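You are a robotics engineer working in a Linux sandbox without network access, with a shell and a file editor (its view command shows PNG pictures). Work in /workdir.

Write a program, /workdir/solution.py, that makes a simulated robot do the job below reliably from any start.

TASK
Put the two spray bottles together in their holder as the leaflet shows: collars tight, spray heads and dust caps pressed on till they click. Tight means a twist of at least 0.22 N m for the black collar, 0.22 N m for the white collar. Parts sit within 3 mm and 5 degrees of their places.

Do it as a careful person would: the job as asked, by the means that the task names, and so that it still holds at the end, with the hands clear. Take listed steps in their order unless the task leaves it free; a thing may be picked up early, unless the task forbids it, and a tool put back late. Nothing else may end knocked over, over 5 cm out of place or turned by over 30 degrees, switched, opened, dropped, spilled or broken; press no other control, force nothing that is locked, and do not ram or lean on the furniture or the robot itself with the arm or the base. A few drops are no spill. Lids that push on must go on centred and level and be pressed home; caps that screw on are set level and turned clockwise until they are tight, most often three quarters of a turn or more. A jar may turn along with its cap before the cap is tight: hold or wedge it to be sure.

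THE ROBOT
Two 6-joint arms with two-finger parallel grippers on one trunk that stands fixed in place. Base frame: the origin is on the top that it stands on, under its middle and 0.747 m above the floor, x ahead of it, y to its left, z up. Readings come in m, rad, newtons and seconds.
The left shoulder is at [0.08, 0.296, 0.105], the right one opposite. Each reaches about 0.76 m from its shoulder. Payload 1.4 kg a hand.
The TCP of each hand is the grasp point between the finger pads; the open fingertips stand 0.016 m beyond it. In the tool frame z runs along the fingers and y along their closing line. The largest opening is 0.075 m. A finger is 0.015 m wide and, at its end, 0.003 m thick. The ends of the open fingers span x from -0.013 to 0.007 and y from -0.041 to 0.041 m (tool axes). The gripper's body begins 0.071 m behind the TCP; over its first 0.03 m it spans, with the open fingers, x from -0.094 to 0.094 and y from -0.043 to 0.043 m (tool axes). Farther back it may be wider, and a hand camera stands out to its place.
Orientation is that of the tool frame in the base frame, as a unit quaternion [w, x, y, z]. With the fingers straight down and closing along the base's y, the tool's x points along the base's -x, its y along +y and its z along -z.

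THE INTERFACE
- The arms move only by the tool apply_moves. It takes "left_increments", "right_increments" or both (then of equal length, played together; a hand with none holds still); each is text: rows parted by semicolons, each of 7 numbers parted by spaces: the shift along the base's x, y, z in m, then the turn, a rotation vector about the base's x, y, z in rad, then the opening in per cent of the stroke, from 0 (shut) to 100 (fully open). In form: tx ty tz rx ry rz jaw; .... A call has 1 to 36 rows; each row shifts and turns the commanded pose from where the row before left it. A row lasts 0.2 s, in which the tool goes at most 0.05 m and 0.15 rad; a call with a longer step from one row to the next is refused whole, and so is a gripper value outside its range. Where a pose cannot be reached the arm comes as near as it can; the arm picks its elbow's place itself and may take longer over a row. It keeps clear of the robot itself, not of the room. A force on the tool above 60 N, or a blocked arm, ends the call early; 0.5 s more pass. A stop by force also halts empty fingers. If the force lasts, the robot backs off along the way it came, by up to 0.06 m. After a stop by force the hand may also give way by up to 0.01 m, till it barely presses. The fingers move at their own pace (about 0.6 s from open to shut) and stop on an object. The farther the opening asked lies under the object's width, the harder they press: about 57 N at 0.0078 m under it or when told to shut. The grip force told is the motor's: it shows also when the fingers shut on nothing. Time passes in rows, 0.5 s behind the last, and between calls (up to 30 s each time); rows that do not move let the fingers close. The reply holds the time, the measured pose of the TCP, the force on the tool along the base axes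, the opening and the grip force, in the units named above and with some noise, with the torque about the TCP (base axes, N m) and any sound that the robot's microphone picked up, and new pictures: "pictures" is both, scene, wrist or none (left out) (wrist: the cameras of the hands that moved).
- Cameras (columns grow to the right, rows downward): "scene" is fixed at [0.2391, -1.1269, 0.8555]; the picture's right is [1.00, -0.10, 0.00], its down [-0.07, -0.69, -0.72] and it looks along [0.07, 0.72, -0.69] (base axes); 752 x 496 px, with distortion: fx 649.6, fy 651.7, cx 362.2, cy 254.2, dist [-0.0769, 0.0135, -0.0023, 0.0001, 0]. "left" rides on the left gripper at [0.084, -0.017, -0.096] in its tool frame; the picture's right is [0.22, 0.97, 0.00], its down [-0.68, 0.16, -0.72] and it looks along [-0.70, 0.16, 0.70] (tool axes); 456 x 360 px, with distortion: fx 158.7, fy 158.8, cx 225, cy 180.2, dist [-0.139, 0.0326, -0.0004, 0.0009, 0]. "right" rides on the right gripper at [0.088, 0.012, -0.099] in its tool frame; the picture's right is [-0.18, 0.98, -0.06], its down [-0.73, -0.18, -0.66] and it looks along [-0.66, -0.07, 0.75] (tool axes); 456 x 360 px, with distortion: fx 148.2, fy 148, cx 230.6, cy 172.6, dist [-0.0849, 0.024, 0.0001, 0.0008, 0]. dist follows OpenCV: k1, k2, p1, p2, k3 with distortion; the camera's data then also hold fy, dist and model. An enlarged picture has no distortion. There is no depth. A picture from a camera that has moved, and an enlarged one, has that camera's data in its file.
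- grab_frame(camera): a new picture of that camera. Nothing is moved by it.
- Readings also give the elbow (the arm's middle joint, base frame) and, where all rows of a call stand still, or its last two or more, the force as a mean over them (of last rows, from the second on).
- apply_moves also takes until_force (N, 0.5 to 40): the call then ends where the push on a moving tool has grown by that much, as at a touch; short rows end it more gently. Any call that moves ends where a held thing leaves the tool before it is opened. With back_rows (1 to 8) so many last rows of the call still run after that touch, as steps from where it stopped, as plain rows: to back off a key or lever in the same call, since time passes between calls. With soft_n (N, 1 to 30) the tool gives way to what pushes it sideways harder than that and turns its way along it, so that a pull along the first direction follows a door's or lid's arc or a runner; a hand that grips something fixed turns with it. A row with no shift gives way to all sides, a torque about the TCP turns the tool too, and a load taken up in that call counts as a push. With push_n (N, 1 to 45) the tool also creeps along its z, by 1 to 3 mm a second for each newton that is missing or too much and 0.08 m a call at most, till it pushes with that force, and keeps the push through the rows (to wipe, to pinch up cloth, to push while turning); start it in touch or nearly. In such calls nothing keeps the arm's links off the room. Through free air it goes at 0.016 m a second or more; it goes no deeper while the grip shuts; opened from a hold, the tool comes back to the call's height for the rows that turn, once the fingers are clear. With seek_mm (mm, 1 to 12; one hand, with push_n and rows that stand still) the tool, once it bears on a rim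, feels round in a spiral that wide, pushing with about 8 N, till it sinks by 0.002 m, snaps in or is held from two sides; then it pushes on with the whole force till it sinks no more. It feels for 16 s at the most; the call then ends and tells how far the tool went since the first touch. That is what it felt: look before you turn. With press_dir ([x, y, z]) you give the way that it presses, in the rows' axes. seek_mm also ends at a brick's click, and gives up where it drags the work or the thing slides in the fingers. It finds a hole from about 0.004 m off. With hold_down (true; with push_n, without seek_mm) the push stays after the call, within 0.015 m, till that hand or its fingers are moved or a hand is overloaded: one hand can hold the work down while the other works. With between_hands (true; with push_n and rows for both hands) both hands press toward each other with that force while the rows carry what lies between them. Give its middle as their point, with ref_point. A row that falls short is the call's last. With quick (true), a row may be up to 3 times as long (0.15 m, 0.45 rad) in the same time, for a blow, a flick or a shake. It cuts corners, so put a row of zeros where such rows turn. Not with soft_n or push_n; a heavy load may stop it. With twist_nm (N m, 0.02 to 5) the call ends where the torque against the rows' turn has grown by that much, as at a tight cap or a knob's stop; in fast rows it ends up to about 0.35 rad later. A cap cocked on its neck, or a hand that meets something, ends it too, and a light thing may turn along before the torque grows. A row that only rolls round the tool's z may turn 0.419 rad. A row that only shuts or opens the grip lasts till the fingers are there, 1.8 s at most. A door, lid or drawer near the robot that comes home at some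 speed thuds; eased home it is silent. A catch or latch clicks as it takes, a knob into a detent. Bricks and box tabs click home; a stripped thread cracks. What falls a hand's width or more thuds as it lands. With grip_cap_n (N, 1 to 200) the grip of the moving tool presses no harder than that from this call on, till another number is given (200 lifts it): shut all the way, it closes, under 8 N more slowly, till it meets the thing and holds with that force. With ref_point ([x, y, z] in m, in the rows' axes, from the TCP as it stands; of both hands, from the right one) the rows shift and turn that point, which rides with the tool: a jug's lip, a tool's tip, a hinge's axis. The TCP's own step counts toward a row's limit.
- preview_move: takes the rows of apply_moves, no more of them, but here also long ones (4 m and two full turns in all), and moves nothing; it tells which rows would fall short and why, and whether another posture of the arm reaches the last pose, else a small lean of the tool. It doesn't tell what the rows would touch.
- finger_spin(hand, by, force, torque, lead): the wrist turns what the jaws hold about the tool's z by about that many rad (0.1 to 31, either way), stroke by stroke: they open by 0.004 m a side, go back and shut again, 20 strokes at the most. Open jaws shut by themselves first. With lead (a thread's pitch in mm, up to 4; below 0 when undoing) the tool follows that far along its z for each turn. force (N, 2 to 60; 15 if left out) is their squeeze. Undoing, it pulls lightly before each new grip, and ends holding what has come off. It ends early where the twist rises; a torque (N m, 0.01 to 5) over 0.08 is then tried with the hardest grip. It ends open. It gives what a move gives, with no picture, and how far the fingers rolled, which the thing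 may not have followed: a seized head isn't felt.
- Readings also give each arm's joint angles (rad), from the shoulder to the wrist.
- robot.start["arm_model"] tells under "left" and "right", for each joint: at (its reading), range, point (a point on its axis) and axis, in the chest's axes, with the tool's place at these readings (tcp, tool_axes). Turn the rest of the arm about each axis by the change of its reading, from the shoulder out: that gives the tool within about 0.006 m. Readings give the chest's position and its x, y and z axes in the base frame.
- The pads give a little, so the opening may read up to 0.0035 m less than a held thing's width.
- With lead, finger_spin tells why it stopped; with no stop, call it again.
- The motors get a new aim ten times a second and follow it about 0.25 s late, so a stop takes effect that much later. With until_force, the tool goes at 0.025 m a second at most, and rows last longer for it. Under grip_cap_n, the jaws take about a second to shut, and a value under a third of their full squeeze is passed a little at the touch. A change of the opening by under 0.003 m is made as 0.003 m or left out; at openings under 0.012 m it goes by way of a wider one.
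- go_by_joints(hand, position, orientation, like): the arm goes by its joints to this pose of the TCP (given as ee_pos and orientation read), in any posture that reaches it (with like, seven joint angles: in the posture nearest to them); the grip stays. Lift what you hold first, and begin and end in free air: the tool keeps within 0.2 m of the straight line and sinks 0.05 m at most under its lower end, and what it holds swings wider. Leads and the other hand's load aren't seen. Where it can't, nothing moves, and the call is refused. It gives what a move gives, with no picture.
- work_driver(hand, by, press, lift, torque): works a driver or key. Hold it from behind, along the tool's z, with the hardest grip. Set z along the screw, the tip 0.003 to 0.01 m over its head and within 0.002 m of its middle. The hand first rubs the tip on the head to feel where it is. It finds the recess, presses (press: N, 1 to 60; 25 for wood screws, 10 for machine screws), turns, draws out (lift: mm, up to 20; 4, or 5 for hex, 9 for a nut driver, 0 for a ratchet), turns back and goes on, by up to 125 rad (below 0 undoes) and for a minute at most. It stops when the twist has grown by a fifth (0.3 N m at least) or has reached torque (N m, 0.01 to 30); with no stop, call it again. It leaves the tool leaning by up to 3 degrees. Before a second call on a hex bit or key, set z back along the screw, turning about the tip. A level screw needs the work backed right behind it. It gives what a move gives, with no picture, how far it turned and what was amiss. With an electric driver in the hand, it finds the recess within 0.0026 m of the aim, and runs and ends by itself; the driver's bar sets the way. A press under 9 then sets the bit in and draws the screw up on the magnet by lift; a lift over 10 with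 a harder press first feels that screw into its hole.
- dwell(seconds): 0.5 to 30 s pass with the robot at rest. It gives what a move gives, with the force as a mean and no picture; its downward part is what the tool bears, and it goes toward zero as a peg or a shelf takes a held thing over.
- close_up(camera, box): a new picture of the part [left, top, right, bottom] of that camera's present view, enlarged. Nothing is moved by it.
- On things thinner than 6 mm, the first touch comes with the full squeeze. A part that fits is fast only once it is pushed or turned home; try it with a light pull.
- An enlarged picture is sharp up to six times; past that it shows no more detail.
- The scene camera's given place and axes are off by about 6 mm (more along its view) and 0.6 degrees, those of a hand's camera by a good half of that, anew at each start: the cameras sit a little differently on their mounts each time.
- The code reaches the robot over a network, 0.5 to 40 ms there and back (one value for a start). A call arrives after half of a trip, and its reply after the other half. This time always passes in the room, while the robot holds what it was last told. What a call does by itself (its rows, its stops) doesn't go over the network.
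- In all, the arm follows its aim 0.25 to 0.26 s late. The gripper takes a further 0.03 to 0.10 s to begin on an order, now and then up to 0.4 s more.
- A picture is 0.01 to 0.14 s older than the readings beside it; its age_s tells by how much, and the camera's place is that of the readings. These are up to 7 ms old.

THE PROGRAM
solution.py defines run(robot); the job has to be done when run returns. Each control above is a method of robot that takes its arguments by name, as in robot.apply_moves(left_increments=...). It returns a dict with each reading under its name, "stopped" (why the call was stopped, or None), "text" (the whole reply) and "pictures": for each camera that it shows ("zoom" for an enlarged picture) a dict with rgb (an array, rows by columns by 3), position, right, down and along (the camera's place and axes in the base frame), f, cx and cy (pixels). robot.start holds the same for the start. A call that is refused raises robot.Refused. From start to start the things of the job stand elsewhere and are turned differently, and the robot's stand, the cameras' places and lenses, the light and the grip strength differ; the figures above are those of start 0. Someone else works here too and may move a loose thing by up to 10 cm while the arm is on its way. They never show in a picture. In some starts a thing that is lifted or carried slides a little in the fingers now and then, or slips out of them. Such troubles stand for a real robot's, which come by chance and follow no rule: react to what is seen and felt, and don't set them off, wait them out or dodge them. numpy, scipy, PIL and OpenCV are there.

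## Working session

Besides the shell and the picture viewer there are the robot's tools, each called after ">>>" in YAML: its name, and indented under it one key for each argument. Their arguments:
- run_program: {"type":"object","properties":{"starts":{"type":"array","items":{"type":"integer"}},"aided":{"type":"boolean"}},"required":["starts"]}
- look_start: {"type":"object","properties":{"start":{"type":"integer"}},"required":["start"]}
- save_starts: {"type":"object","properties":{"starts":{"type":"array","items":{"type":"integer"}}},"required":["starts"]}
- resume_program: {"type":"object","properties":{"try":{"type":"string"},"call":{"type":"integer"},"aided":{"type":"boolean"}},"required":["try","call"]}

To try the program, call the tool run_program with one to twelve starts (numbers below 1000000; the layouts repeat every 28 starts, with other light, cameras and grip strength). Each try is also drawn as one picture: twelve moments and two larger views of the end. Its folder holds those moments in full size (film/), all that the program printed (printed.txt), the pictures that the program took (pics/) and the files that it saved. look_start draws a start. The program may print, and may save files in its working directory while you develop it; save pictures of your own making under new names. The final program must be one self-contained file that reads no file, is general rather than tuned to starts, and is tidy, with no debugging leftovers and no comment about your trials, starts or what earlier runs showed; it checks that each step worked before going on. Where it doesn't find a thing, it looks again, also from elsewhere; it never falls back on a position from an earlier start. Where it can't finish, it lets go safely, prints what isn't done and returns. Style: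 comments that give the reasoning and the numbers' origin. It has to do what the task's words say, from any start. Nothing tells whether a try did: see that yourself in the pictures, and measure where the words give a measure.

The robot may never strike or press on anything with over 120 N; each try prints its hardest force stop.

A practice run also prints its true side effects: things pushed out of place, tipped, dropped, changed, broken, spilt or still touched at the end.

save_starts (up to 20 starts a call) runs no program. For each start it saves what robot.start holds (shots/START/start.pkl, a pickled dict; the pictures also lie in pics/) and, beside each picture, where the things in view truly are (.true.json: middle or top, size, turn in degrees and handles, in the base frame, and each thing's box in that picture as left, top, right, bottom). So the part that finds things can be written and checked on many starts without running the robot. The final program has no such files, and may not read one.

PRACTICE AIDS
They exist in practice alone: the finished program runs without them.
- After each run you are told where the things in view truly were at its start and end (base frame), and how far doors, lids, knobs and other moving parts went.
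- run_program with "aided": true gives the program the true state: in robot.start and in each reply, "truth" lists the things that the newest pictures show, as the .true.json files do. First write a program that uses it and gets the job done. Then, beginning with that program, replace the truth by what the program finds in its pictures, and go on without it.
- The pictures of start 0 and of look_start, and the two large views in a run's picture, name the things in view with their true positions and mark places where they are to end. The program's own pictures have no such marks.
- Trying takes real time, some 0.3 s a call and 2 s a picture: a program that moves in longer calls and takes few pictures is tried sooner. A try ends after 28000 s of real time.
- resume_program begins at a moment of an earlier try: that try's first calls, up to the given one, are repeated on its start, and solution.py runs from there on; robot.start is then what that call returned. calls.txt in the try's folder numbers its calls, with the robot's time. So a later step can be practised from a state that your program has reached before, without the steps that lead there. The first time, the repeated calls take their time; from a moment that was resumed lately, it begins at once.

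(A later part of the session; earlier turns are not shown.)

```bash
cd /workdir && cat tools/final.py && python tools/final.py && wc final.py && ls src && wc -l src/*.py
```

```text
# final.py : the tidy program, i.e. src without the trace statements -> final.py (and solution.py with "install")
import ast,glob,sys,re
s=''.join(open(f).read() for f in sorted(glob.glob('/workdir/src/[0-9]*.py')))
drop=set()
for n in ast.walk(ast.parse(s)):
    if isinstance(n,ast.Expr) and ast.unparse(n).startswith('trace'): drop|=set(range(n.lineno,n.end_lineno+1))
s=''.join(l for i,l in enumerate(s.splitlines(True),1) if i not in drop).rstrip()+'\n'
compile(s,'final','exec'); assert not re.search(r'\btrace|\btru\(|truth',s)
# unused or undefined names
import builtins,collections
tree=ast.parse(s);loads=collections.Counter();defs=set()
for n in ast.walk(tree):
    if isinstance(n,ast.Name): (loads.update([n.id]) if isinstance(n.ctx,ast.Load) else defs.add(n.id))
    elif isinstance(n,ast.Attribute): (loads.update(['.'+n.attr]) if isinstance(n.ctx,ast.Load) else defs.add(n.attr))
    elif isinstance(n,(ast.FunctionDef,ast.ClassDef)): defs.add(n.name)
    elif isinstance(n,ast.arg): defs.add(n.arg)
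    elif isinstance(n,ast.alias): defs.add(n.asname or n.name)
    elif isinstance(n,ast.ExceptHandler) and n.name: defs.add(n.name)
print('unused',sorted(d for d in defs if not loads[d] and not loads['.'+d]))
print('undefined',[k for k in loads if k[0]!='.' and k not in defs and not hasattr(builtins,k)])
for f in ast.walk(tree):
    if isinstance(f,ast.FunctionDef):
        st={n.id for n in ast.walk(f) if isinstance(n,ast.Name) and isinstance(n.ctx,ast.Store)}|{a.arg for a in f.args.args}
        ld={n.id for n in ast.walk(f) if isinstance(n,ast.Name) and isinstance(n.ctx,ast.Load)}
        if st-ld-{'_','self'}: print('unused in',f.name,st-ld-{'_','self'})
open('/workdir/final.py','w').write(s);print(len(s.splitlines()),'lines, longest',max(map(len,s.splitlines())))
if 'install' in sys.argv: open('/workdir/solution.py','w').write(s)
unused ['_', 'run']
undefined []
unused in edges {'eye'}
2717 lines, longest 164
  2717  18692 151310 final.py
10_geometry.py
20_kinematics.py
30_shapes.py
40_fitting.py
50_calibration.py
60_hand.py
70_planner.py
75_finding.py
80_survey.py
82_search.py
84_grasping.py
85_handling.py
86_seating.py
88_screwing.py
90_assembly.py
   107 src/10_geometry.py
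    82 src/20_kinematics.py
   276 src/30_shapes.py
   215 src/40_fitting.py
    82 src/50_calibration.py
   197 src/60_hand.py
   298 src/70_planner.py
   200 src/75_finding.py
   197 src/80_survey.py
   171 src/82_search.py
   175 src/84_grasping.py
   238 src/85_handling.py
   165 src/86_seating.py
   206 src/88_screwing.py
   143 src/90_assembly.py
  2752 total
```

```bash
cd /workdir && cat src/90_assembly.py src/88_screwing.py
```

```text
# ---------------------------------------------------------------------------------------------
# The job: the leaflet's steps in their order, each for both bottles, and each checked.
# ---------------------------------------------------------------------------------------------

STEPS = ("bottle", "pump", "collar", "head", "cap")
MOST_TRIES = 10    # for one part


class Assembly(Screwing):
    def __init__(self, robot):
        super().__init__(robot)
        self.done, self.tries, self.presses = set(), Counter(), Counter()

    def fit(self, kit, kind):
        part = kit[kind]
        if self.held not in (part, None):
            self.free_hand()
        if kind == "collar":
            self.start_thread(kit)
            return self.tighten(kit)
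        self.worker.clicked = False
        if not kit.lies_under(part.pose):    # one that was left on its seat may only lack the press
            if part is not self.held:
                self.fetch(part, self.seat(kit, kind))
            place = self.insert(kit)
            self.release()
            part.pose = place
        if not is_small(part):
            return self.is_seated(kit, kind)
        if not self.worker.clicked:
            self.press_home(kit, part)
        return True

    def back_out(self):
        """After trouble, take the held part clear of its seat. Returns whether it is still in the hand and free."""
        arm, part = self.worker, self.held
        kit, part.pose = self.kit_of(part), None
        arm.grip(0)
        if not kit.lies_under(self.held_pose):
            return arm.opening > 0.003
        # Over a socket, fingers that have lost their part may have shut on what stands there.
        if not self.grips_it():
            return False
        if is_small(part) and self.landing is not None:    # it might take the bottle along
            arm.pursue(self.landing)
            return False
        short = self.seat(kit, part.kind)[2, 3] + HOLDS[part.kind].lift - self.held_pose[2, 3]
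        clear = shifted(arm.tool, UP * max(short, 0))
        arm.pursue(clear)
        with suppress(Trouble):    # and higher if it can, for a stretched arm stays short of its aim
            arm.pursue(shifted(clear, UP * 0.018))
        return True

    def free_hand(self):
        """Leave the worker empty and raised. What it still holds is set down, not dropped."""
        arm, part = self.worker, self.held
        with suppress(Trouble):
            if part and self.back_out():
                self.set_down(self.free_places(part, 30, 0.3))
        if self.held:
            kit, part.pose, self.held = self.kit_of(part), self.held_pose, None
            arm.relax()
            arm.grip(self.width + 0.008)
            if kit.lies_under(part.pose):
                part.pose = self.seat(kit, part.kind)
            else:
                self.lose(part)
        arm.rise(0.14)

    def review(self):
        """See whether the bottles, and the pumps that nothing covers yet, are still in their places."""
        for kit in self.kits:
            bare = not kit.turned and not kit.lies_under(kit["collar"].pose)
            for part in [kit["bottle"]] + [kit["pump"]] * bare:
                if part in self.done and not (kit["bottle"] in self.done and self.is_seated(kit, part.kind)):
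                    self.done.discard(part)
                    self.lose(part)
            for part in filter(is_small, kit.values()):
                if kit["bottle"] not in self.done and part not in self.done and kit.lies_under(part.pose):
                    self.lose(part)

    def map_tops(self):
        """Heads and caps that are fast go where their bottles go."""
        for kit in self.kits:
            for part in {kit["head"], kit["cap"]} & self.done:
                part.pose = self.seat(kit, part.kind) if kit["bottle"] in self.done else None

    def recover(self):
        """A part that is still well in the hand gets a second go. Otherwise take a fresh look at things."""
        self.worker.mishaps = np.vstack([self.worker.mishaps, self.worker.joints])
        second_go = self.held and not self.staging and self.tries[self.held] < 2
        if not (second_go and self.back_out() and self.grips_it() and self.measure_held()):
            self.free_hand()
            self.review()

    def next_step(self):
        """The first one that is not done. Those of a kit end at a part that has been given up."""
        first = [(kit, kind) for kit in self.kits for kind in [kind for kind in STEPS if kit[kind] not in self.done][:1]]
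        return min(((kit, kind) for kit, kind in first if self.tries[kit[kind]] < MOST_TRIES),
                   key=lambda step: STEPS.index(step[1]), default=None)

    def prepare(self):
        self.find_holder()
        self.calibrate_worker()
        self.park(self.helper)
        self.sight_fingers(self.helper)
        self.take_stock()

    def assemble(self):
        while step := self.next_step():
            kit, kind = step
            self.tries[kit[kind]] += 1
            self.map_tops()
            trace_step(self, kit, kind)
            try:
                if self.fit(kit, kind):
                    self.done.add(kit[kind])
                    self.tries[kit[kind]] -= 1
                    self.worker.mishaps = self.worker.mishaps[:0]
                if not self.next_step():
                    self.review()
            except Exception as trouble:    # also a refused call, or a fit that breaks down on an odd picture
                print(f"{kit[kind].name}: {trouble}")
                trace("TROUBLE", tru(kit[kind].name), crash_text(trouble))
                with suppress(Exception):
                    self.recover()


def run(robot):
    job = Assembly(robot)
    try:
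        job.prepare()
        job.assemble()
    except Exception as trouble:
        print(f"Cannot go on: {trouble}")
        trace("TROUBLE", crash_text(trouble))
    with suppress(Exception):
        job.free_hand()
        job.worker.rise(0.22)
    undone = [name for names in KITS for name in names if name not in {part.name for part in job.done}]
    print("Not done: " + ", ".join(undone) if undone else "Both spray bottles are together.")


# ---------------------------------------------------------------------------------------------
# Screwing a collar tight. A bottle turns freely in its socket, and the other arm cannot reach it
# there. So the worker starts the thread and lifts the bottle by its collar; between the arms the
# helper takes it from below and turns it, and the worker puts it back.
# ---------------------------------------------------------------------------------------------

TIGHT = 0.22           # N m, from the task
OVERLAP = 0.026        # how far the helper's fingertips reach up the bottle
HELPER_STANDOFF = 0.07
ROLL = 1.3             # rad to either side of the roll joint's middle, which has 2.06


def firmest(twists):
    """The greatest twist that two readings in a row bear out."""
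    return max([(a + b) / 2 for a, b in zip(twists, twists[1:])], default=0.0)


def tight_enough(twists):
    """Half as much again as is asked; or 0.9 rad past snug, for by then the collar only turns between the pads."""
    return firmest(twists) > 1.5 * TIGHT or len(twists) > 18


class Screwing(Seating):
    def turn_on(self, kit):
        """Turn the held collar clockwise as far as the arm can. A push of 10 N keeps the bottle from turning along."""
        arm, point, turns = self.worker, carry(self.grip, UP * HOLDS["collar"].height), BEARINGS[:13]
        centre = carry(arm.tool, point)
        tools = upright(centre - np.outer(turns, UP * LEAD), -turns) @ shifted(arm.tool, -centre)
        able = np.isfinite(self.awkwardness(arm, self.held, tools, self.width + 0.008, HOLDS["bottle"].lift, 0.1).cumsum())
        if able.sum() < 2:
            raise Trouble(f"the arm has no room to turn the {self.held.name}")
        trace("thread", able.sum())
        tools = tools[able]
        stations = [(tools[0], 3), (tools[0], 7)] + [(T, 10) for T in (tools[0], *tools, tools[-1])] + [(tools[-1], 5), (tools[-1], 0)]
        arm.follow(np.array([arm.bearing_down(T, min(force, arm.strength(T, point)), point) for T, force in stations]))
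        kit.turned = turns[able][-1]

    def lift_by_collar(self, kit):
        """Raise the held collar. If the bottle comes along, it counts as the held part from then on."""
        bottle = kit["bottle"]
        self.worker.grip(0, grip_cap_n=200)
        self.landing = self.worker.tool
        if not self.has_caught(kit, HOLDS["bottle"].lift):
            kit.turned, bottle.shape = 0.0, self.shapes["bottle"]
            return False
        self.measure_held()
        self.held, self.grip = bottle, self.grip @ upright(-UP * self.rise(kit, "collar"))
        self.landing = bottle.pose = kit["pump"].pose = None
        self.done.discard(bottle)
        self.note_turn(kit, DEG)
        return True

    def note_turn(self, kit, angle):
        """The held bottle has been screwed that much farther into its collar."""
        before = self.rise(kit, "collar")
        kit.turned = min(kit.turned + angle, THREAD)
        self.grip = self.grip @ upright(UP * (before - self.rise(kit, "collar")))
        self.held.shape = closed_bottle(self.scale, self.rise(kit, "collar") / self.scale / MM)

    def start_thread(self, kit):
        """Get the bottle to hang from its collar in the worker's hand."""
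        collar = kit["collar"]
        if collar is not self.held and (kit.turned or kit.lies_under(collar.pose) and self.is_seated(kit, "collar")):
            self.seize_in_place(collar, self.seat(kit, "collar"))
            if self.lift_by_collar(kit):
                return
        elif collar is not self.held:
            self.fetch(collar, self.seat(kit, "collar"))
        for _ in range(3):
            self.insert(kit)
            self.turn_on(kit)
            if self.lift_by_collar(kit):
                return
        raise Trouble(f"the {collar.name} does not take the thread")

    def helper_poses(self, bottle, rolls, standoff=0.0):
        """The helper's tool on the axis of a bottle at that pose, for angles of its roll joint."""
        T = bottle @ upright(UP * (OVERLAP - FINGERTIP - standoff))
        level = unit(np.cross(UP, T[..., :3, 2]))
        return pose(np.stack([np.cross(level, T[..., :3, 2]), level, T[..., :3, 2]], -1), T[..., :3, 3]) @ upright([0, 0, 0], rolls)

    def meeting_cost(self, places):
        """For poses of the held bottle: low is good, as is room for both arms. Above 10 if they cannot meet there."""
        worker, helper = self.worker, self.helper
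        stations = [(worker, places @ inverse(self.grip), self.load())]
        stations += [(helper, self.helper_poses(places, roll, standoff), ())
                     for roll, standoff in ((0, HELPER_STANDOFF), (0, 0), (ROLL / 2, 0), (-ROLL / 2, 0), (ROLL, 0), (-ROLL, 0))]
        joints = [arm.calibration.joints(tools) for arm, tools, _ in stations]
        # The helper needs more than the worker, as it may be uncalibrated; but it can do without the ends of its roll.
        leeways = np.array([arm.leeway(q) for (arm, _, _), q in zip(stations, joints)]).T - [0.03, 0.06, 0.06, 0.06, 0.06, 0, 0]
        spare, gap = leeways.min(1), np.full(len(places), -0.2)
        able = np.flatnonzero(spare > 0)[:1500]
        gap[able] = np.min([arm.ball_gaps(q[able], STROKE, load, [worker]).min(-1)
                            for (arm, _, load), q in zip(stations, joints)], 0) - 0.025
        return np.where(gap > 0, 2 * places[:, 2, 3], 10) + 4 * np.maximum(0.2 - spare, 0) + 12 * np.maximum(0.025 - gap, 0)

    def present(self):
        """Hold the bottle out, about level, between the arms."""
        def places(choices):
            """A choice: x, y, z, then the axis' bearing and slope, and the turn about it."""
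            return pose(about(2, choices[:, 3]) @ about(1, choices[:, 4]) @ about(2, choices[:, 5]), choices[:, :3])

        arm = self.worker
        towards = math.copysign(math.pi / 2, arm.links.foot[1])
        found = [cheapest(lambda choices: self.meeting_cost(places(choices)), [0.13, -0.15, low, towards - 0.5, 1.15, -math.pi],
                          [0.41, 0.15, high, towards + 0.5, 2.0, math.pi], 7000, self.random)
                 for low, high in ((0.12, 0.28), (0.28, 0.5))]    # beside the leaflet, or over it
        best, costs = min(found, key=lambda pair: pair[1][0])
        trace("present", costs[[0, -1]], best[0])
        goals = arm.calibration.joints(places(best) @ inverse(self.grip))[costs < 10]
        if not arm.try_travel(goals[::10], self.load(), 0.15):
            raise Trouble("there is no room for the hands to meet")
        # The bottle's weight bends the soft wrist farther than the helper can follow, so aim as far the other way.
        arm.follow((arm.joints + 2 * (arm.links.joints(arm.aim) - arm.q))[None])
        trace("held out", self.held_pose[:3, 3], math.acos(self.held_pose[2, 2]), self.meeting_cost(self.held_pose[None]))

    def sight_presented(self, guess, reach):
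        """Where the helper's camera sees the bottle. Its readings are off, but by the same wherever it goes nearby."""
        shape, picture = self.held.shape, self.helper.look(surround(self.held.shape, guess, reach))
        if picture is None:
            raise Trouble(f"the {self.helper.side} camera does not face the {self.held.name}")
        expected = inverse(picture.eye) @ guess
        middle = carry(expected, shape.middle)
        guesses = [pose(expected[:3, :3] @ rot([a, b, 0]), middle) @ upright(-shape.middle) for a in (-3 * reach, 0, 3 * reach) for b in (-3 * reach, 0, 3 * reach)]
        fit = best_fit(Fit([(picture, shape, [])], lambda x: [nudged(T, x)], [reach] * 3 + [4 * reach] * 3, reaches=(14, 10, 7, 4, 2.5))
                       for _, T in likely_places(picture, shape, guesses, [], reach, 4))
        trace("presented", fit, fit and between(guess, picture.eye @ fit.poses[0]) * 1e3)
        if not fit or fit.score < 0.25:
            raise Trouble(f"the {self.helper.side} camera does not see the {self.held.name}")
        return picture.eye @ fit.poses[0]

    def roll_range(self, seen):
        """From and to which roll the helper can follow the bottle's axis."""
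        rolls = np.linspace(-ROLL, ROLL, 21)
        rolls = rolls[self.helper.leeway(self.helper.calibration.joints(self.helper_poses(seen, rolls))) > 0.05]
        if len(rolls) < 6:
            raise Trouble(f"the {self.helper.side} hand has no room to turn the {self.held.name}")
        return rolls[0], rolls[-1]

    def roll_helper(self, seen, start, end):
        helper = self.helper
        rolls = np.linspace(start, end, 2 + int(abs(end - start) / 0.13))
        helper.follow(np.array([helper.joints_for(T) for T in self.helper_poses(seen, rolls)]))
        return end

    def stroke(self, seen, start, end, twists):
        """Turn the bottle from one roll of the helper to another, or until it is tight. Returns the roll at the end.

        twists gathers the readings from the moment that the collar is snug; the thread alone takes 0.05 N m.
        """
        worker, helper, roll = self.worker, self.helper, start
        while roll < end - 0.03 and not tight_enough(twists):
            roll = min(roll + (0.05 if twists else 0.26), end)
            reply = helper.line(nudged(self.helper_poses(seen, roll, (start - roll) * LEAD), helper.bias))
            worker.note(reply)
            if reply["stopped"]:
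                raise Trouble(f"the turn was stopped ({reply['stopped']})")
            # Friction adds to the driving arm's reading what it takes from the other's, so the mean is fair.
            twist = (worker.torque @ self.grip[:3, 2] - helper.torque[2]) / 2
            trace("twist", roll, twist, worker.torque @ self.grip[:3, 2], worker.force, worker.opening * 1e3)
            if max(twists[-4:] + [twist]) > 0.13:
                twists.append(twist)
            elif firmest(twists) < TIGHT:
                twists.clear()
        return roll

    def tighten(self, kit):
        """With the helper, screw the held bottle into its collar; True if it has got tight."""
        helper, bottle, twists, roll = self.helper, self.held, [], 0.0
        self.present()
        self.measure_held()
        bottle.pose = seen = self.held_pose    # on the map for as long as the helper has to keep clear of it
        was_held_at = carry(self.grip, UP * self.rise(kit, "collar"))
        helper.asked_opening = STROKE
        helper.travel(helper.calibration.joints(self.helper_poses(seen, 0, HELPER_STANDOFF)))
        way_in = [helper.joints]
        try:
            for reach, standoff in ((0.04, 0.045), (0.012, 0)):
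                seen = self.sight_presented(seen, reach)
                helper.settle(self.helper_poses(seen, 0, standoff), 0.002)
                way_in.append(helper.joints)
            for _ in range(10):
                roll = self.roll_helper(seen, roll, self.roll_range(seen)[0])
                seen = self.sight_presented(seen, 0.008)
                start, end = np.maximum(self.roll_range(seen), roll)    # the new sighting may have narrowed it
                helper.settle(self.helper_poses(seen, start), 0.0012)
                helper.grip(0, grip_cap_n=200)
                roll = self.stroke(seen, start, end, twists)
                self.note_turn(kit, THREAD if firmest(twists) > TIGHT else roll - start)
                helper.grip(STROKE)
                self.measure_held()
                # A collar that has crept far between the pads had better be put back and taken anew.
                if tight_enough(twists) or norm(carry(self.grip, UP * self.rise(kit, "collar")) - was_held_at) > 0.006:
                    break
        finally:
            helper.grip(STROKE)
            with suppress(Trouble):
                if roll:
                    self.roll_helper(seen, roll, 0)
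            helper.sweep([helper.joints, *way_in[::-1]], 0.08)
            self.park(helper)
            bottle.pose = None
        print(f"{kit['collar'].name}: turned with {firmest(twists):.2f} N m")
        return firmest(twists) > TIGHT + 0.03    # the readings' noise
```

```bash
cd /workdir && cat src/85_handling.py src/86_seating.py
```

```text
# ---------------------------------------------------------------------------------------------
# Picking parts up and setting them down.
# ---------------------------------------------------------------------------------------------

class Handling(Grasping):
    @property
    def held_pose(self):
        return self.worker.tool @ self.grip

    def load(self):
        balls = self.held.shape.balls()
        return [np.column_stack([carry(self.grip, balls[:, :3]), balls[:, 3]])]

    def blockers(self, picture, part):
        """What may hide a resting part: the other things on the map, and the one in the hand."""
        held = [moved_hull(h, inverse(picture.eye) @ self.held_pose) for h in self.held.shape.hulls] if self.held else []
        return self.room.blockers(picture, [part]) + held

    def sighting(self, part, guesses, reach, height):
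        """A close-up of a resting part and its fit from each guess; None for one that the picture does not bear out."""
        points = surround(part.shape, part.pose, reach + 0.004)
        picture = self.worker.look(points[points[:, 2] > part.pose[2, 3] - 0.04 - reach])    # not a pump's hidden tube
        if picture is None:
            return None, [None] * len(guesses)
        fits = [fit_resting(picture, part.shape, [guess], self.blockers(picture, part), reach, height) for guess in guesses]
        trace("see " + part.name, *[x for fit in fits if fit for x in (fit, fit.x * 1e3)], fits[0] and fits[0].pose[:3, 3] * 1e3)
        part.vanished = all(fit and fit.score < 0.12 and fit.share > 0.5 for fit in fits)
        return picture, [fit if fit and fit.score > LEAST_SCORE[part.kind] - 0.1 and len(fit.support) > 50 and fit.share > 0.15
                         and abs(fit.x[2]) < 0.003 + 2 * height else None for fit in fits]

    def measure(self, part, reach, height=0.001):
        """Place a resting part anew, within reach of where it is thought to be; False if it is not there."""
        _, (fit,) = self.sighting(part, [part.pose], reach, height)
        if fit:
            part.pose = fit.pose
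        return bool(fit)

    def come_close(self, part, side):
        """Bring the camera near a part, as much as may be on that side of it; False if it cannot get there."""
        arm, target = self.worker, carry(part.pose, UP * HOLDS[part.kind].height)
        q, eyes = arm.viewpoints(target, 0.14 if is_small(part) else 0.18, 0.28, 0.025)
        away = eyes[:, :3, 3] - target
        merit = unit(away) @ unit(side + UP) - 4 * norm(away) - 0.1 * norm(q - arm.joints) + 9 * self.room.in_sight(part, target, eyes)
        return arm.try_travel(q[np.argsort(-merit)])

    def inspect(self, part):
        """Make sure from close by that a loose part is what and where it seems, and which end of it is which."""
        lead, flip, inward = 0.0, pose(about(0, math.pi), 2 * part.shape.middle), unit(self.worker.links.foot - part.middle)
        for side in np.outer([1, -1], part.pose[:3, 2]) if lies(part.pose) else about(2, [0, 1.5, -1.5]) @ inward:
            self.come_close(part, side)
            guesses = [part.pose, part.pose @ flip] if is_small(part) else [part.pose]
            picture, fits = self.sighting(part, guesses, 0.007 if self.sunk(part) else 0.014, 0.002)
            best = best_fit(filter(None, fits))
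            if best is None:
                return False
            part.pose = best.pose if best is fits[0] else best.pose @ flip
            scores = [fit.score if fit else LEAST_SCORE[part.kind] - 0.1 for fit in fits]
            if not self.sunk(part):
                if self.coloured_like(picture, part.kind, part.pose, self.room.blockers(picture, [part])) not in (part, None):
                    return False
            # A head looks much the same either way up, but seldom stands on its top: that takes three views to believe.
            lead += scores[0] - scores[-1] + 0.05 * part.pose[2, 2]
            if not lies(part.pose) and lead * part.pose[2, 2] > 0:
                break
        trace("lead", lead)
        if lead < 0:
            part.pose = part.pose @ flip
        return True

    def track_down(self, part):
        """Have a fresh, close sighting of a loose part. If it is no longer where it was, search from there."""
        for _ in range(4):
            place = part.last_seen if part.pose is None else part.middle
            self.employ(next(arm for arm in self.arms_by_distance(place) if len(arm.calibration.hand_views) >= 6))
            if part.pose is None:
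                self.worker.rise(0.14)
                self.search([part], place, 0.09, ALL_FACES)
            if self.inspect(part):
                return
            self.mistakes.append((part, part.pose[:3, 3]))
            self.lose(self.rack if self.in_rack(part) else part)
        raise Trouble(f"the {part.name} is not found")

    def grips_it(self):
        return -0.0039 < self.worker.opening - self.width < 0.0015    # the pads give by up to 3.5 mm

    def measure_held(self):
        """Fit the held part in the hand camera's picture, for it may have slid or turned between the pads.

        Returns whether the picture bears it out. If it does not, the part is taken to sit as it did.
        """
        arm, part = self.worker, self.held
        if not self.grips_it():
            raise Trouble(f"the fingers are not on the {part.name}")
        picture = arm.look(surround(part.shape, self.held_pose, 0.012))
        to_camera, blockers = inverse(arm.calibration.mount), self.room.blockers(picture, [part])
        from_pads = inverse(PADS) @ self.grip

        def place(x):
            return [to_camera @ nudged(PADS, x) @ from_pads]

        def fitted(spread, start):
            return Fit([(picture, part.shape, blockers)], place, spread, start, (12, 8, 4, 2.5))

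        guesses = [place([0, 0, 0, 0, tilt, 0])[0] for tilt in np.linspace(-0.3, 0.3, 21)]
        starts = [between(PADS, arm.calibration.mount @ T @ inverse(from_pads))
                  for _, T in likely_places(picture, part.shape, guesses, blockers, 0.01)]
        slid = best_fit(fitted([0.005, 0.001, 0.005, 0.02, 0.2, 0.02], start) for start in [None] + starts)
        # One camera tells distance poorly, so if the part has hardly moved, what was known of it still counts.
        stayed = best_fit(fitted([0.0006, 0.001, 0.0006, 0.01, 0.04, 0.01], start) for start in (None, slid.x))
        fit = slid if norm(slid.x[:3]) > 0.002 and slid.score > stayed.score else stayed
        trace("held " + part.name, fit, fit.x * 1e3, "w", arm.opening * 1e3)
        if fit.score < LEAST_SCORE[part.kind] - (0.08 if fit is slid else 0.15):
            return False
        self.grip = nudged(PADS, fit.x) @ from_pads
        return True

    def seize(self, part, pick):
        """Shut the fingers on a part, looking twice on the way: someone may have moved it."""
        self.employ(pick.arm)
        arm, grasp = self.worker, pick.turned @ pick.grasp.tool
        wary = self.tries[part] % 2    # by the next try it has been seen afresh, so then it is these views that are poor
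        arm.asked_opening = pick.opening + pick.grasp.width * (self.scale - 1)
        arm.travel(arm.calibration.joints(drawn_back(arm, part.pose @ grasp, self.standoff(part))))
        for reach, distance in ((0.008, 0.6 * self.standoff(part)), (0.004, 0)):
            if not self.measure(part, reach) and (part.vanished or distance and wary):
                raise Trouble(f"the {part.name} is not where it was")
            arm.settle(drawn_back(arm, part.pose @ grasp, distance), 0.0007 + 0.02 * distance)
        grips = [inverse(arm.tool) @ part.pose @ turned for turned in (pick.turned, np.eye(4))]    # swivelled by the jaws, or not
        grips = [shifted(grip, carry(inverse(pick.grasp.tool) - grip, UP * HOLDS[part.kind].height) * [0, 1, 0]) for grip in grips]    # and centred
        self.held, self.width, self.landing, part.pose = part, pick.grasp.width * self.scale, None, None
        self.staging = pick.goal is not None
        arm.grip(0, grip_cap_n=HOLDS[part.kind].squeeze)
        for self.grip in grips:
            if self.grips_it() and self.measure_held():
                return
        self.grip = grips[0]
        if wary or not self.grips_it():
            self.release()
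            raise Trouble(f"the fingers have not got the {part.name}")

    def seize_in_place(self, part, place):
        part.pose = place
        pick = self.plan(part, place, part.kind == "head")
        if pick is None:
            raise Trouble(f"the fingers cannot get at the {part.name}")
        self.seize(part, pick)

    def pick_up(self, part, pick):
        sunk = self.sunk(part)
        self.seize(part, pick)
        arm = self.worker
        arm.pursue(shifted(arm.tool, UP * HOLDS[part.kind].lift) if sunk else drawn_back(arm, arm.tool, self.standoff(part)))

    def bring(self, places, lift, lean, fasten=False):
        """Carry the held part to lift above the handiest of the places. Returns that place, turned to suit the arm.

        lean: how far from straight it may be let go (rad), if it has turned between the pads so that it must.
        """
        arm, grasp = self.worker, Grasp(inverse(self.grip)[None], np.array([self.width]), 0)
        askew = [nudged(places[0], lean * np.append(UP * self.held.shape.radius, axis)) for axis in heading(BEARINGS[::3])]
        for candidates in (places, askew):
            choices = [self.options(arm, self.held, grasp, place, 0.008, lift, fasten, care=0.3) for place in candidates]
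            (cost,), (place,) = min(choices, key=lambda choice: choice[0][0])
            if np.isfinite(cost):
                arm.travel(arm.calibration.joints(shifted(place, UP * lift) @ grasp.tool[0]), self.load(), 0.15)
                return place
        raise Trouble(f"the {self.held.name} cannot be set down as it is held")

    def release(self):
        arm, part, standoff = self.worker, self.held, self.standoff(self.held)
        part.pose, self.held = self.held_pose, None
        arm.relax()
        arm.grip(arm.opening + 0.009)
        arm.pursue(drawn_back(arm, arm.tool, standoff))

    def set_down(self, places):
        part, place = self.held, self.bring(places, 0.012, 0.15)
        with suppress(Trouble):
            self.measure_held()
        self.worker.descend(place @ inverse(self.grip), 0.012)
        self.release()
        part.pose = place

    def draw_out(self, part):
        """With the shut fingertips behind it, draw a part to where the fingers can get round it."""
        arm, centre, height = self.worker, part.middle * [1, 1, 0], min(1.2 * part.middle[2], 0.014)

        def stations(choices):
            """A choice: joint angles that only give the tool's turn, the bearing of the draw, how far behind it starts."""
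            ways, behind = heading(choices[:, 6]), choices[:, 7:]
            starts = pose(arm.links.tool(choices[:, :6])[:, :3, :3], centre + UP * height - ways * behind) @ upright(-UP * FINGERTIP)
            ends = shifted(starts, ways * (behind + 0.045))
            return np.array([shifted(starts, UP * 0.025), starts, ends, shifted(ends, UP * 0.025 - ways * 0.006)])

        def cost(choices):
            """Low where the part ends in the open, at a handy distance. Above 5 where the arm cannot do it."""
            tools, ways = stations(choices), heading(choices[:, 6])
            room = np.min([self.room.gaps(centre + UP * 0.005 + ways * far, [part, arm]) for far in (0.02, 0.04, 0.06)], 0)
            total = (np.abs(norm(centre + ways * 0.06 - arm.links.foot) - 0.33) - np.minimum(room, 0.04) + choices[:, 7]
                     + 0.03 * tools[0, :, 2, 2] + 0.02 * np.abs((tools[0, :, :3, 0] * ways).sum(1)))
            joints = [arm.calibration.joints(T) for T in tools]
            able = (room > part.shape.radius) & (np.min([arm.slack(q) for q in joints], 0) > 0.04)
            for number, q in enumerate(joints):
                gaps = arm.ball_gaps(q[able], 0.002, ignore=[part] * (number > 1))
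                total[able] += 2 * norm(np.maximum(0.025 - gaps, 0)) + 10 * (gaps.min(-1) < 0.003) * (1 - 100 * gaps.min(-1))
            return np.where(able, total, np.inf)

        bearing = math.atan2(*(centre - arm.links.foot)[1::-1])
        best, costs = cheapest(cost, [bearing - 0.6, 0, 1.4, 0.6, 0.9, -2, -math.pi, 0.012],
                               [bearing + 0.6, 0, 3.1, 0.6, 2.2, 2, math.pi, 0.045], 3000, self.random)
        if costs[0] > 5:
            self.lose(part)    # it may be something else, after all
            raise Trouble(f"the fingers cannot get at the {part.name}")
        above, start, end, clear = stations(best)[:, 0]
        trace("draw", costs[0], best[0])
        arm.asked_opening = 0.002
        arm.travel(arm.calibration.joints(above))
        arm.settle(above, 0.001)
        for T in (start, start, shifted(start, (end - start)[:3, 3] / 2), end, clear):
            arm.pursue(T, 0.03)
        self.lose(part)

    def fetch(self, part, seat):
        """Get a part into a hand in such a way that it can go to its seat."""
        for _ in range(6):
            self.track_down(part)
            pick = self.plan(part, seat)
            if pick is None:
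                self.draw_out(part)
                continue
            self.pick_up(part, pick)
            if pick.goal is None:
                return
            self.set_down([pick.goal])
        raise Trouble(f"no grasp takes the {part.name} to its place")


# ---------------------------------------------------------------------------------------------
# Putting parts onto their seats, and pressing heads and caps home.
# ---------------------------------------------------------------------------------------------

# How far above the bottle's bottom each part's origin ends, and the collar's where its thread begins.
RISES = {"pump": 0.0903, "collar": 0.087, "head": 0.1078, "cap": 0.094}
LEAD = 0.003 / (2 * math.pi)    # of the thread, per rad
THREAD = 15.0                   # rad from its beginning to tight
# A part that is held up by less than this has gone in: about half way to the rim on which it would stand otherwise.
GONE_IN = {"bottle": 0.004, "pump": 0.004, "collar": 0.0018, "head": 0.008, "cap": 0.0032}
# Where to try, in steps of the parts' play: along the camera's view, in which it errs most, and across.
PECKS = 0.0011 * np.array([(0, 0), (-1, 0), (1, 0), (2, 0), (0, 1), (0, -1), (-2, 0), (0, 0), (3, 0), (-3, 0),
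                           (-1.4, 1), (1.4, -1), (-1.4, -1), (1.4, 1)])
PRESSING_POINT = np.array([0.004, 0, 0.015])    # where the shut fingertips bear, in the tool frame


class Seating(Handling):
    def rise(self, kit, kind):
        return (RISES[kind] - (kind == "collar") * kit.turned * LEAD) * self.scale

    def seat(self, kit, kind):
        return upright(kit.socket if kind == "bottle" else kit["bottle"].pose[:3, 3] + UP * self.rise(kit, kind))

    def is_seated(self, kit, kind):
        """Look whether a part is on its seat. It counts as gone only if close views from both sides do not show it."""
        part = kit[kind]
        part.pose = self.seat(kit, kind)
        for side in (None, self.holder.pose[:3, 1], -self.holder.pose[:3, 1]):
            if side is not None and not self.come_close(part, side) or self.measure(part, 0.005, 0.002):
                return True
        self.lose(part)
        return False

    def take_aim(self, kit):
        """Measure the held part and what it goes onto from one posture, so that the arm's errors cancel."""
        part, bottle, pump = self.held, kit["bottle"], kit["pump"]
        seen = {part: self.measure_held() or part.kind == "cap"}    # a clear cap hardly shows against a light wall
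        if part is not bottle:
            seen[bottle] = self.measure(bottle, 0.005)
        # By the third try both have been looked at from elsewhere, and it is this view that is poor.
        if not all(seen.values()) and self.tries[part] < 3:
            raise Trouble(f"the {min(seen, key=seen.get).name} is not seen where it should be")
        point = self.seat(kit, part.kind)[:3, 3]
        if part.kind == "collar" and pump.pose is not None and self.measure(pump, 0.004):
            point[:2] += 0.6 * (pump.pose[:2, 3] - point[:2])    # its flange may stand out over the neck
        return point

    def pinpoint(self, kit):
        """How far what the held head or cap goes over stands off the bottle's axis; it has play, and the bottle may lean."""
        arm, for_head = self.worker, self.held.kind == "head"
        shape, place = self.shapes["stem" if for_head else "collar"], self.seat(kit, "pump" if for_head else "collar")
        picture = arm.look(surround(shape, place, 0.008))
        if picture is None:
            return np.zeros(3)
        to_camera, blockers = inverse(picture.eye), self.blockers(picture, kit["bottle"])
        fit = best_fit(Fit([(picture, shape, blockers)], lambda x: [to_camera @ shifted(place, x)], [0.001] * 3, (picture.eye @ T - place)[:3, 3])
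                       for _, T in likely_places(picture, shape, [to_camera @ place], blockers, 0.004))
        trace("pinpoint", fit, fit and fit.x * 1e3)
        return fit.x * [1, 1, 0] if fit and fit.score > 0.25 and fit.share > 0.3 else np.zeros(3)

    def has_caught(self, kit, lift):
        """Raise the held part from where it has landed, and see whether the bottle comes along."""
        bottle = kit["bottle"]
        self.worker.settle(shifted(self.landing, UP * lift), 0.002)
        _, fits = self.sighting(bottle, [bottle.pose, shifted(bottle.pose, UP * lift)], 0.006, 0.002)
        fit = best_fit(filter(None, fits))
        if fit and fit.pose[2, 3] - bottle.pose[2, 3] < 0.4 * lift:
            self.landing = None
        trace("caught", self.landing is not None)
        return self.landing is not None

    def push_head(self, kit):
        """A head fits too closely to drop over the stem, so it is pushed. Returns whether the stem has taken it."""
        arm, point = self.worker, carry(self.grip, self.held.shape.middle)
        arm.grip(0, grip_cap_n=50)
        arm.press(point, arm.best_lean(arm.tool, point))
        self.landing = arm.tool
        if not arm.clicked:
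            self.measure_held()
            if not self.has_caught(kit, 0.008):    # half the socket's depth, so the bottle stays in it
                return False
            arm.settle(self.landing, 0.002)
        return True

    def insert(self, kit):
        """Take the held part down onto its seat. Where it lands on a rim, it is lifted and tried a little aside."""
        arm, part = self.worker, self.held
        height = lift = HOLDS[part.kind].lift
        # A bottle may go in leaning, for its socket has play and it rights itself.
        place = self.bring([self.seat(kit, part.kind)], lift, 0.06 * (part.kind == "bottle"), fasten=True)
        place[:3, 3], arm.clicked = self.take_aim(kit), False
        if part.kind == "pump":    # once its tube is in, the neck is seen from much nearer
            height = 0.026 + arm.descend(shifted(place, UP * 0.026) @ inverse(self.grip), lift - 0.026)
            place[:3, 3] = self.take_aim(kit)
        along = unit((place[:3, 3] - (arm.tool @ arm.calibration.mount)[:3, 3]) * [1, 1, 0])
        for number, aside in enumerate(PECKS @ [along, np.cross(UP, along)]):
            if part.kind in ("head", "cap"):
                place[:3, 3] = self.seat(kit, part.kind)[:3, 3] + self.pinpoint(kit)
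            far = 3 if height > 0.05 else 1    # the end of a pump's tube swings wider
            left = arm.descend(shifted(place, far * aside) @ inverse(self.grip), height)
            self.landing = arm.tool if part.kind in ("collar", "head") and left < 0.009 else None
            if part.kind != "pump" or left > 0.01:    # too little shows of a pump in its bottle
                self.measure_held()
            trace("LEFT", part.name, left * 1e3, (self.held_pose - place)[:3, 3] * 1e3, aside * 1e3, arm.clicked)
            left = self.held_pose[2, 3] - place[2, 3]
            if arm.clicked or left < GONE_IN[part.kind] * (1 + number / 20):
                self.landing = arm.tool
                if part.kind != "head" or arm.clicked or self.push_head(kit):
                    return place
            height = left + 0.004
            arm.pursue(shifted(arm.tool, UP * (place[2, 3] + height - self.held_pose[2, 3])))
        raise Trouble(f"the {part.name} does not go in")

    def pressing_pose(self, part, top):
        """The arm, and its tool pose, that can best push down on the top of a part with the shut fingertips."""
        tilts = np.arange(5, 70, 5) * DEG
        turns = (SPINS[:, None, :3, :3] @ about(1, -tilts) @ FINGERS_DOWN).reshape(-1, 3, 3)
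        tools = pose(turns, top) @ upright(-PRESSING_POINT)
        choices = []
        for arm in self.room.arms:
            q, loaded = arm.calibration.joints(tools), arm.bearing_down(tools, HARDEST_PRESS, PRESSING_POINT)
            # The less of the push the soft wrist has to bear, the truer it is. Strength counts more with each try.
            cost = self.awkwardness(arm, part, tools, 0, 0.008, 0.5, 0.02) + 3 * norm(loaded - q) + (arm is not self.worker)
            cost = np.nan_to_num(cost + self.presses[part] * arm.weakness(tools, PRESSING_POINT) / 30, nan=np.inf, posinf=np.inf)
            choices.append((cost.min(), arm, tools[cost.argmin()]))
        cost, arm, T = min(choices, key=lambda choice: choice[0])
        trace("pressing", cost, arm.side, arm.calibration.joints(T), T[:3, 2])
        if not np.isfinite(cost):
            raise Trouble(f"neither arm can press on the {part.name}")
        return arm, T

    def press_with_tips(self, kit, part):
        arm, T = self.pressing_pose(part, carry(self.seat(kit, part.kind), UP * part.shape.top))
        self.employ(arm)
        arm.asked_opening, arm.clicked = 0.0, False
        arm.travel(arm.calibration.joints(drawn_back(arm, T, 0.02)))
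        before = self.seat(kit, part.kind)
        self.measure(kit["bottle"], 0.005)
        # A cap that has withstood two presses is probably cocked, so further ones go round its top.
        aside = 0.004 * heading(2.1 * self.presses[part]) * (part.kind == "cap" and self.presses[part] > 2)
        lean = arm.best_lean(T, PRESSING_POINT)
        aside -= lean * part.shape.top * heading(arm.joints[0])    # so that the push points at the middle of the seat
        T = shifted(T, (self.seat(kit, part.kind) - before)[:3, 3] + aside)
        # Feel for it first: a push into thin air would be a lunge. What it covers stands 6 mm lower.
        height = arm.descend(shifted(T, -UP * 0.004), 0.012)
        trace("touch", height * 1e3 - 4)
        felt = height > 0.0015 and arm.press(PRESSING_POINT, lean)
        arm.pursue(drawn_back(arm, T, 0.02))
        if not (felt or arm.clicked or self.is_seated(kit, part.kind)):
            raise Trouble(f"the {part.name} has not stayed on")

    def press_home(self, kit, part):
        """Press on a head or cap that sits on its seat but has not clicked."""
        self.presses[part] += 1
        if part.kind == "cap" or self.presses[part] > 5:
            self.press_with_tips(kit, part)
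        else:    # under the fingertips a head may cock and spring off; between the pads it stays straight
            self.seize_in_place(part, shifted(self.seat(kit, "head"), UP * 0.005))
            if not self.push_head(kit):
                self.insert(kit)
            self.release()
        if not self.worker.clicked:
            raise Trouble(f"the {part.name} has not clicked")
```

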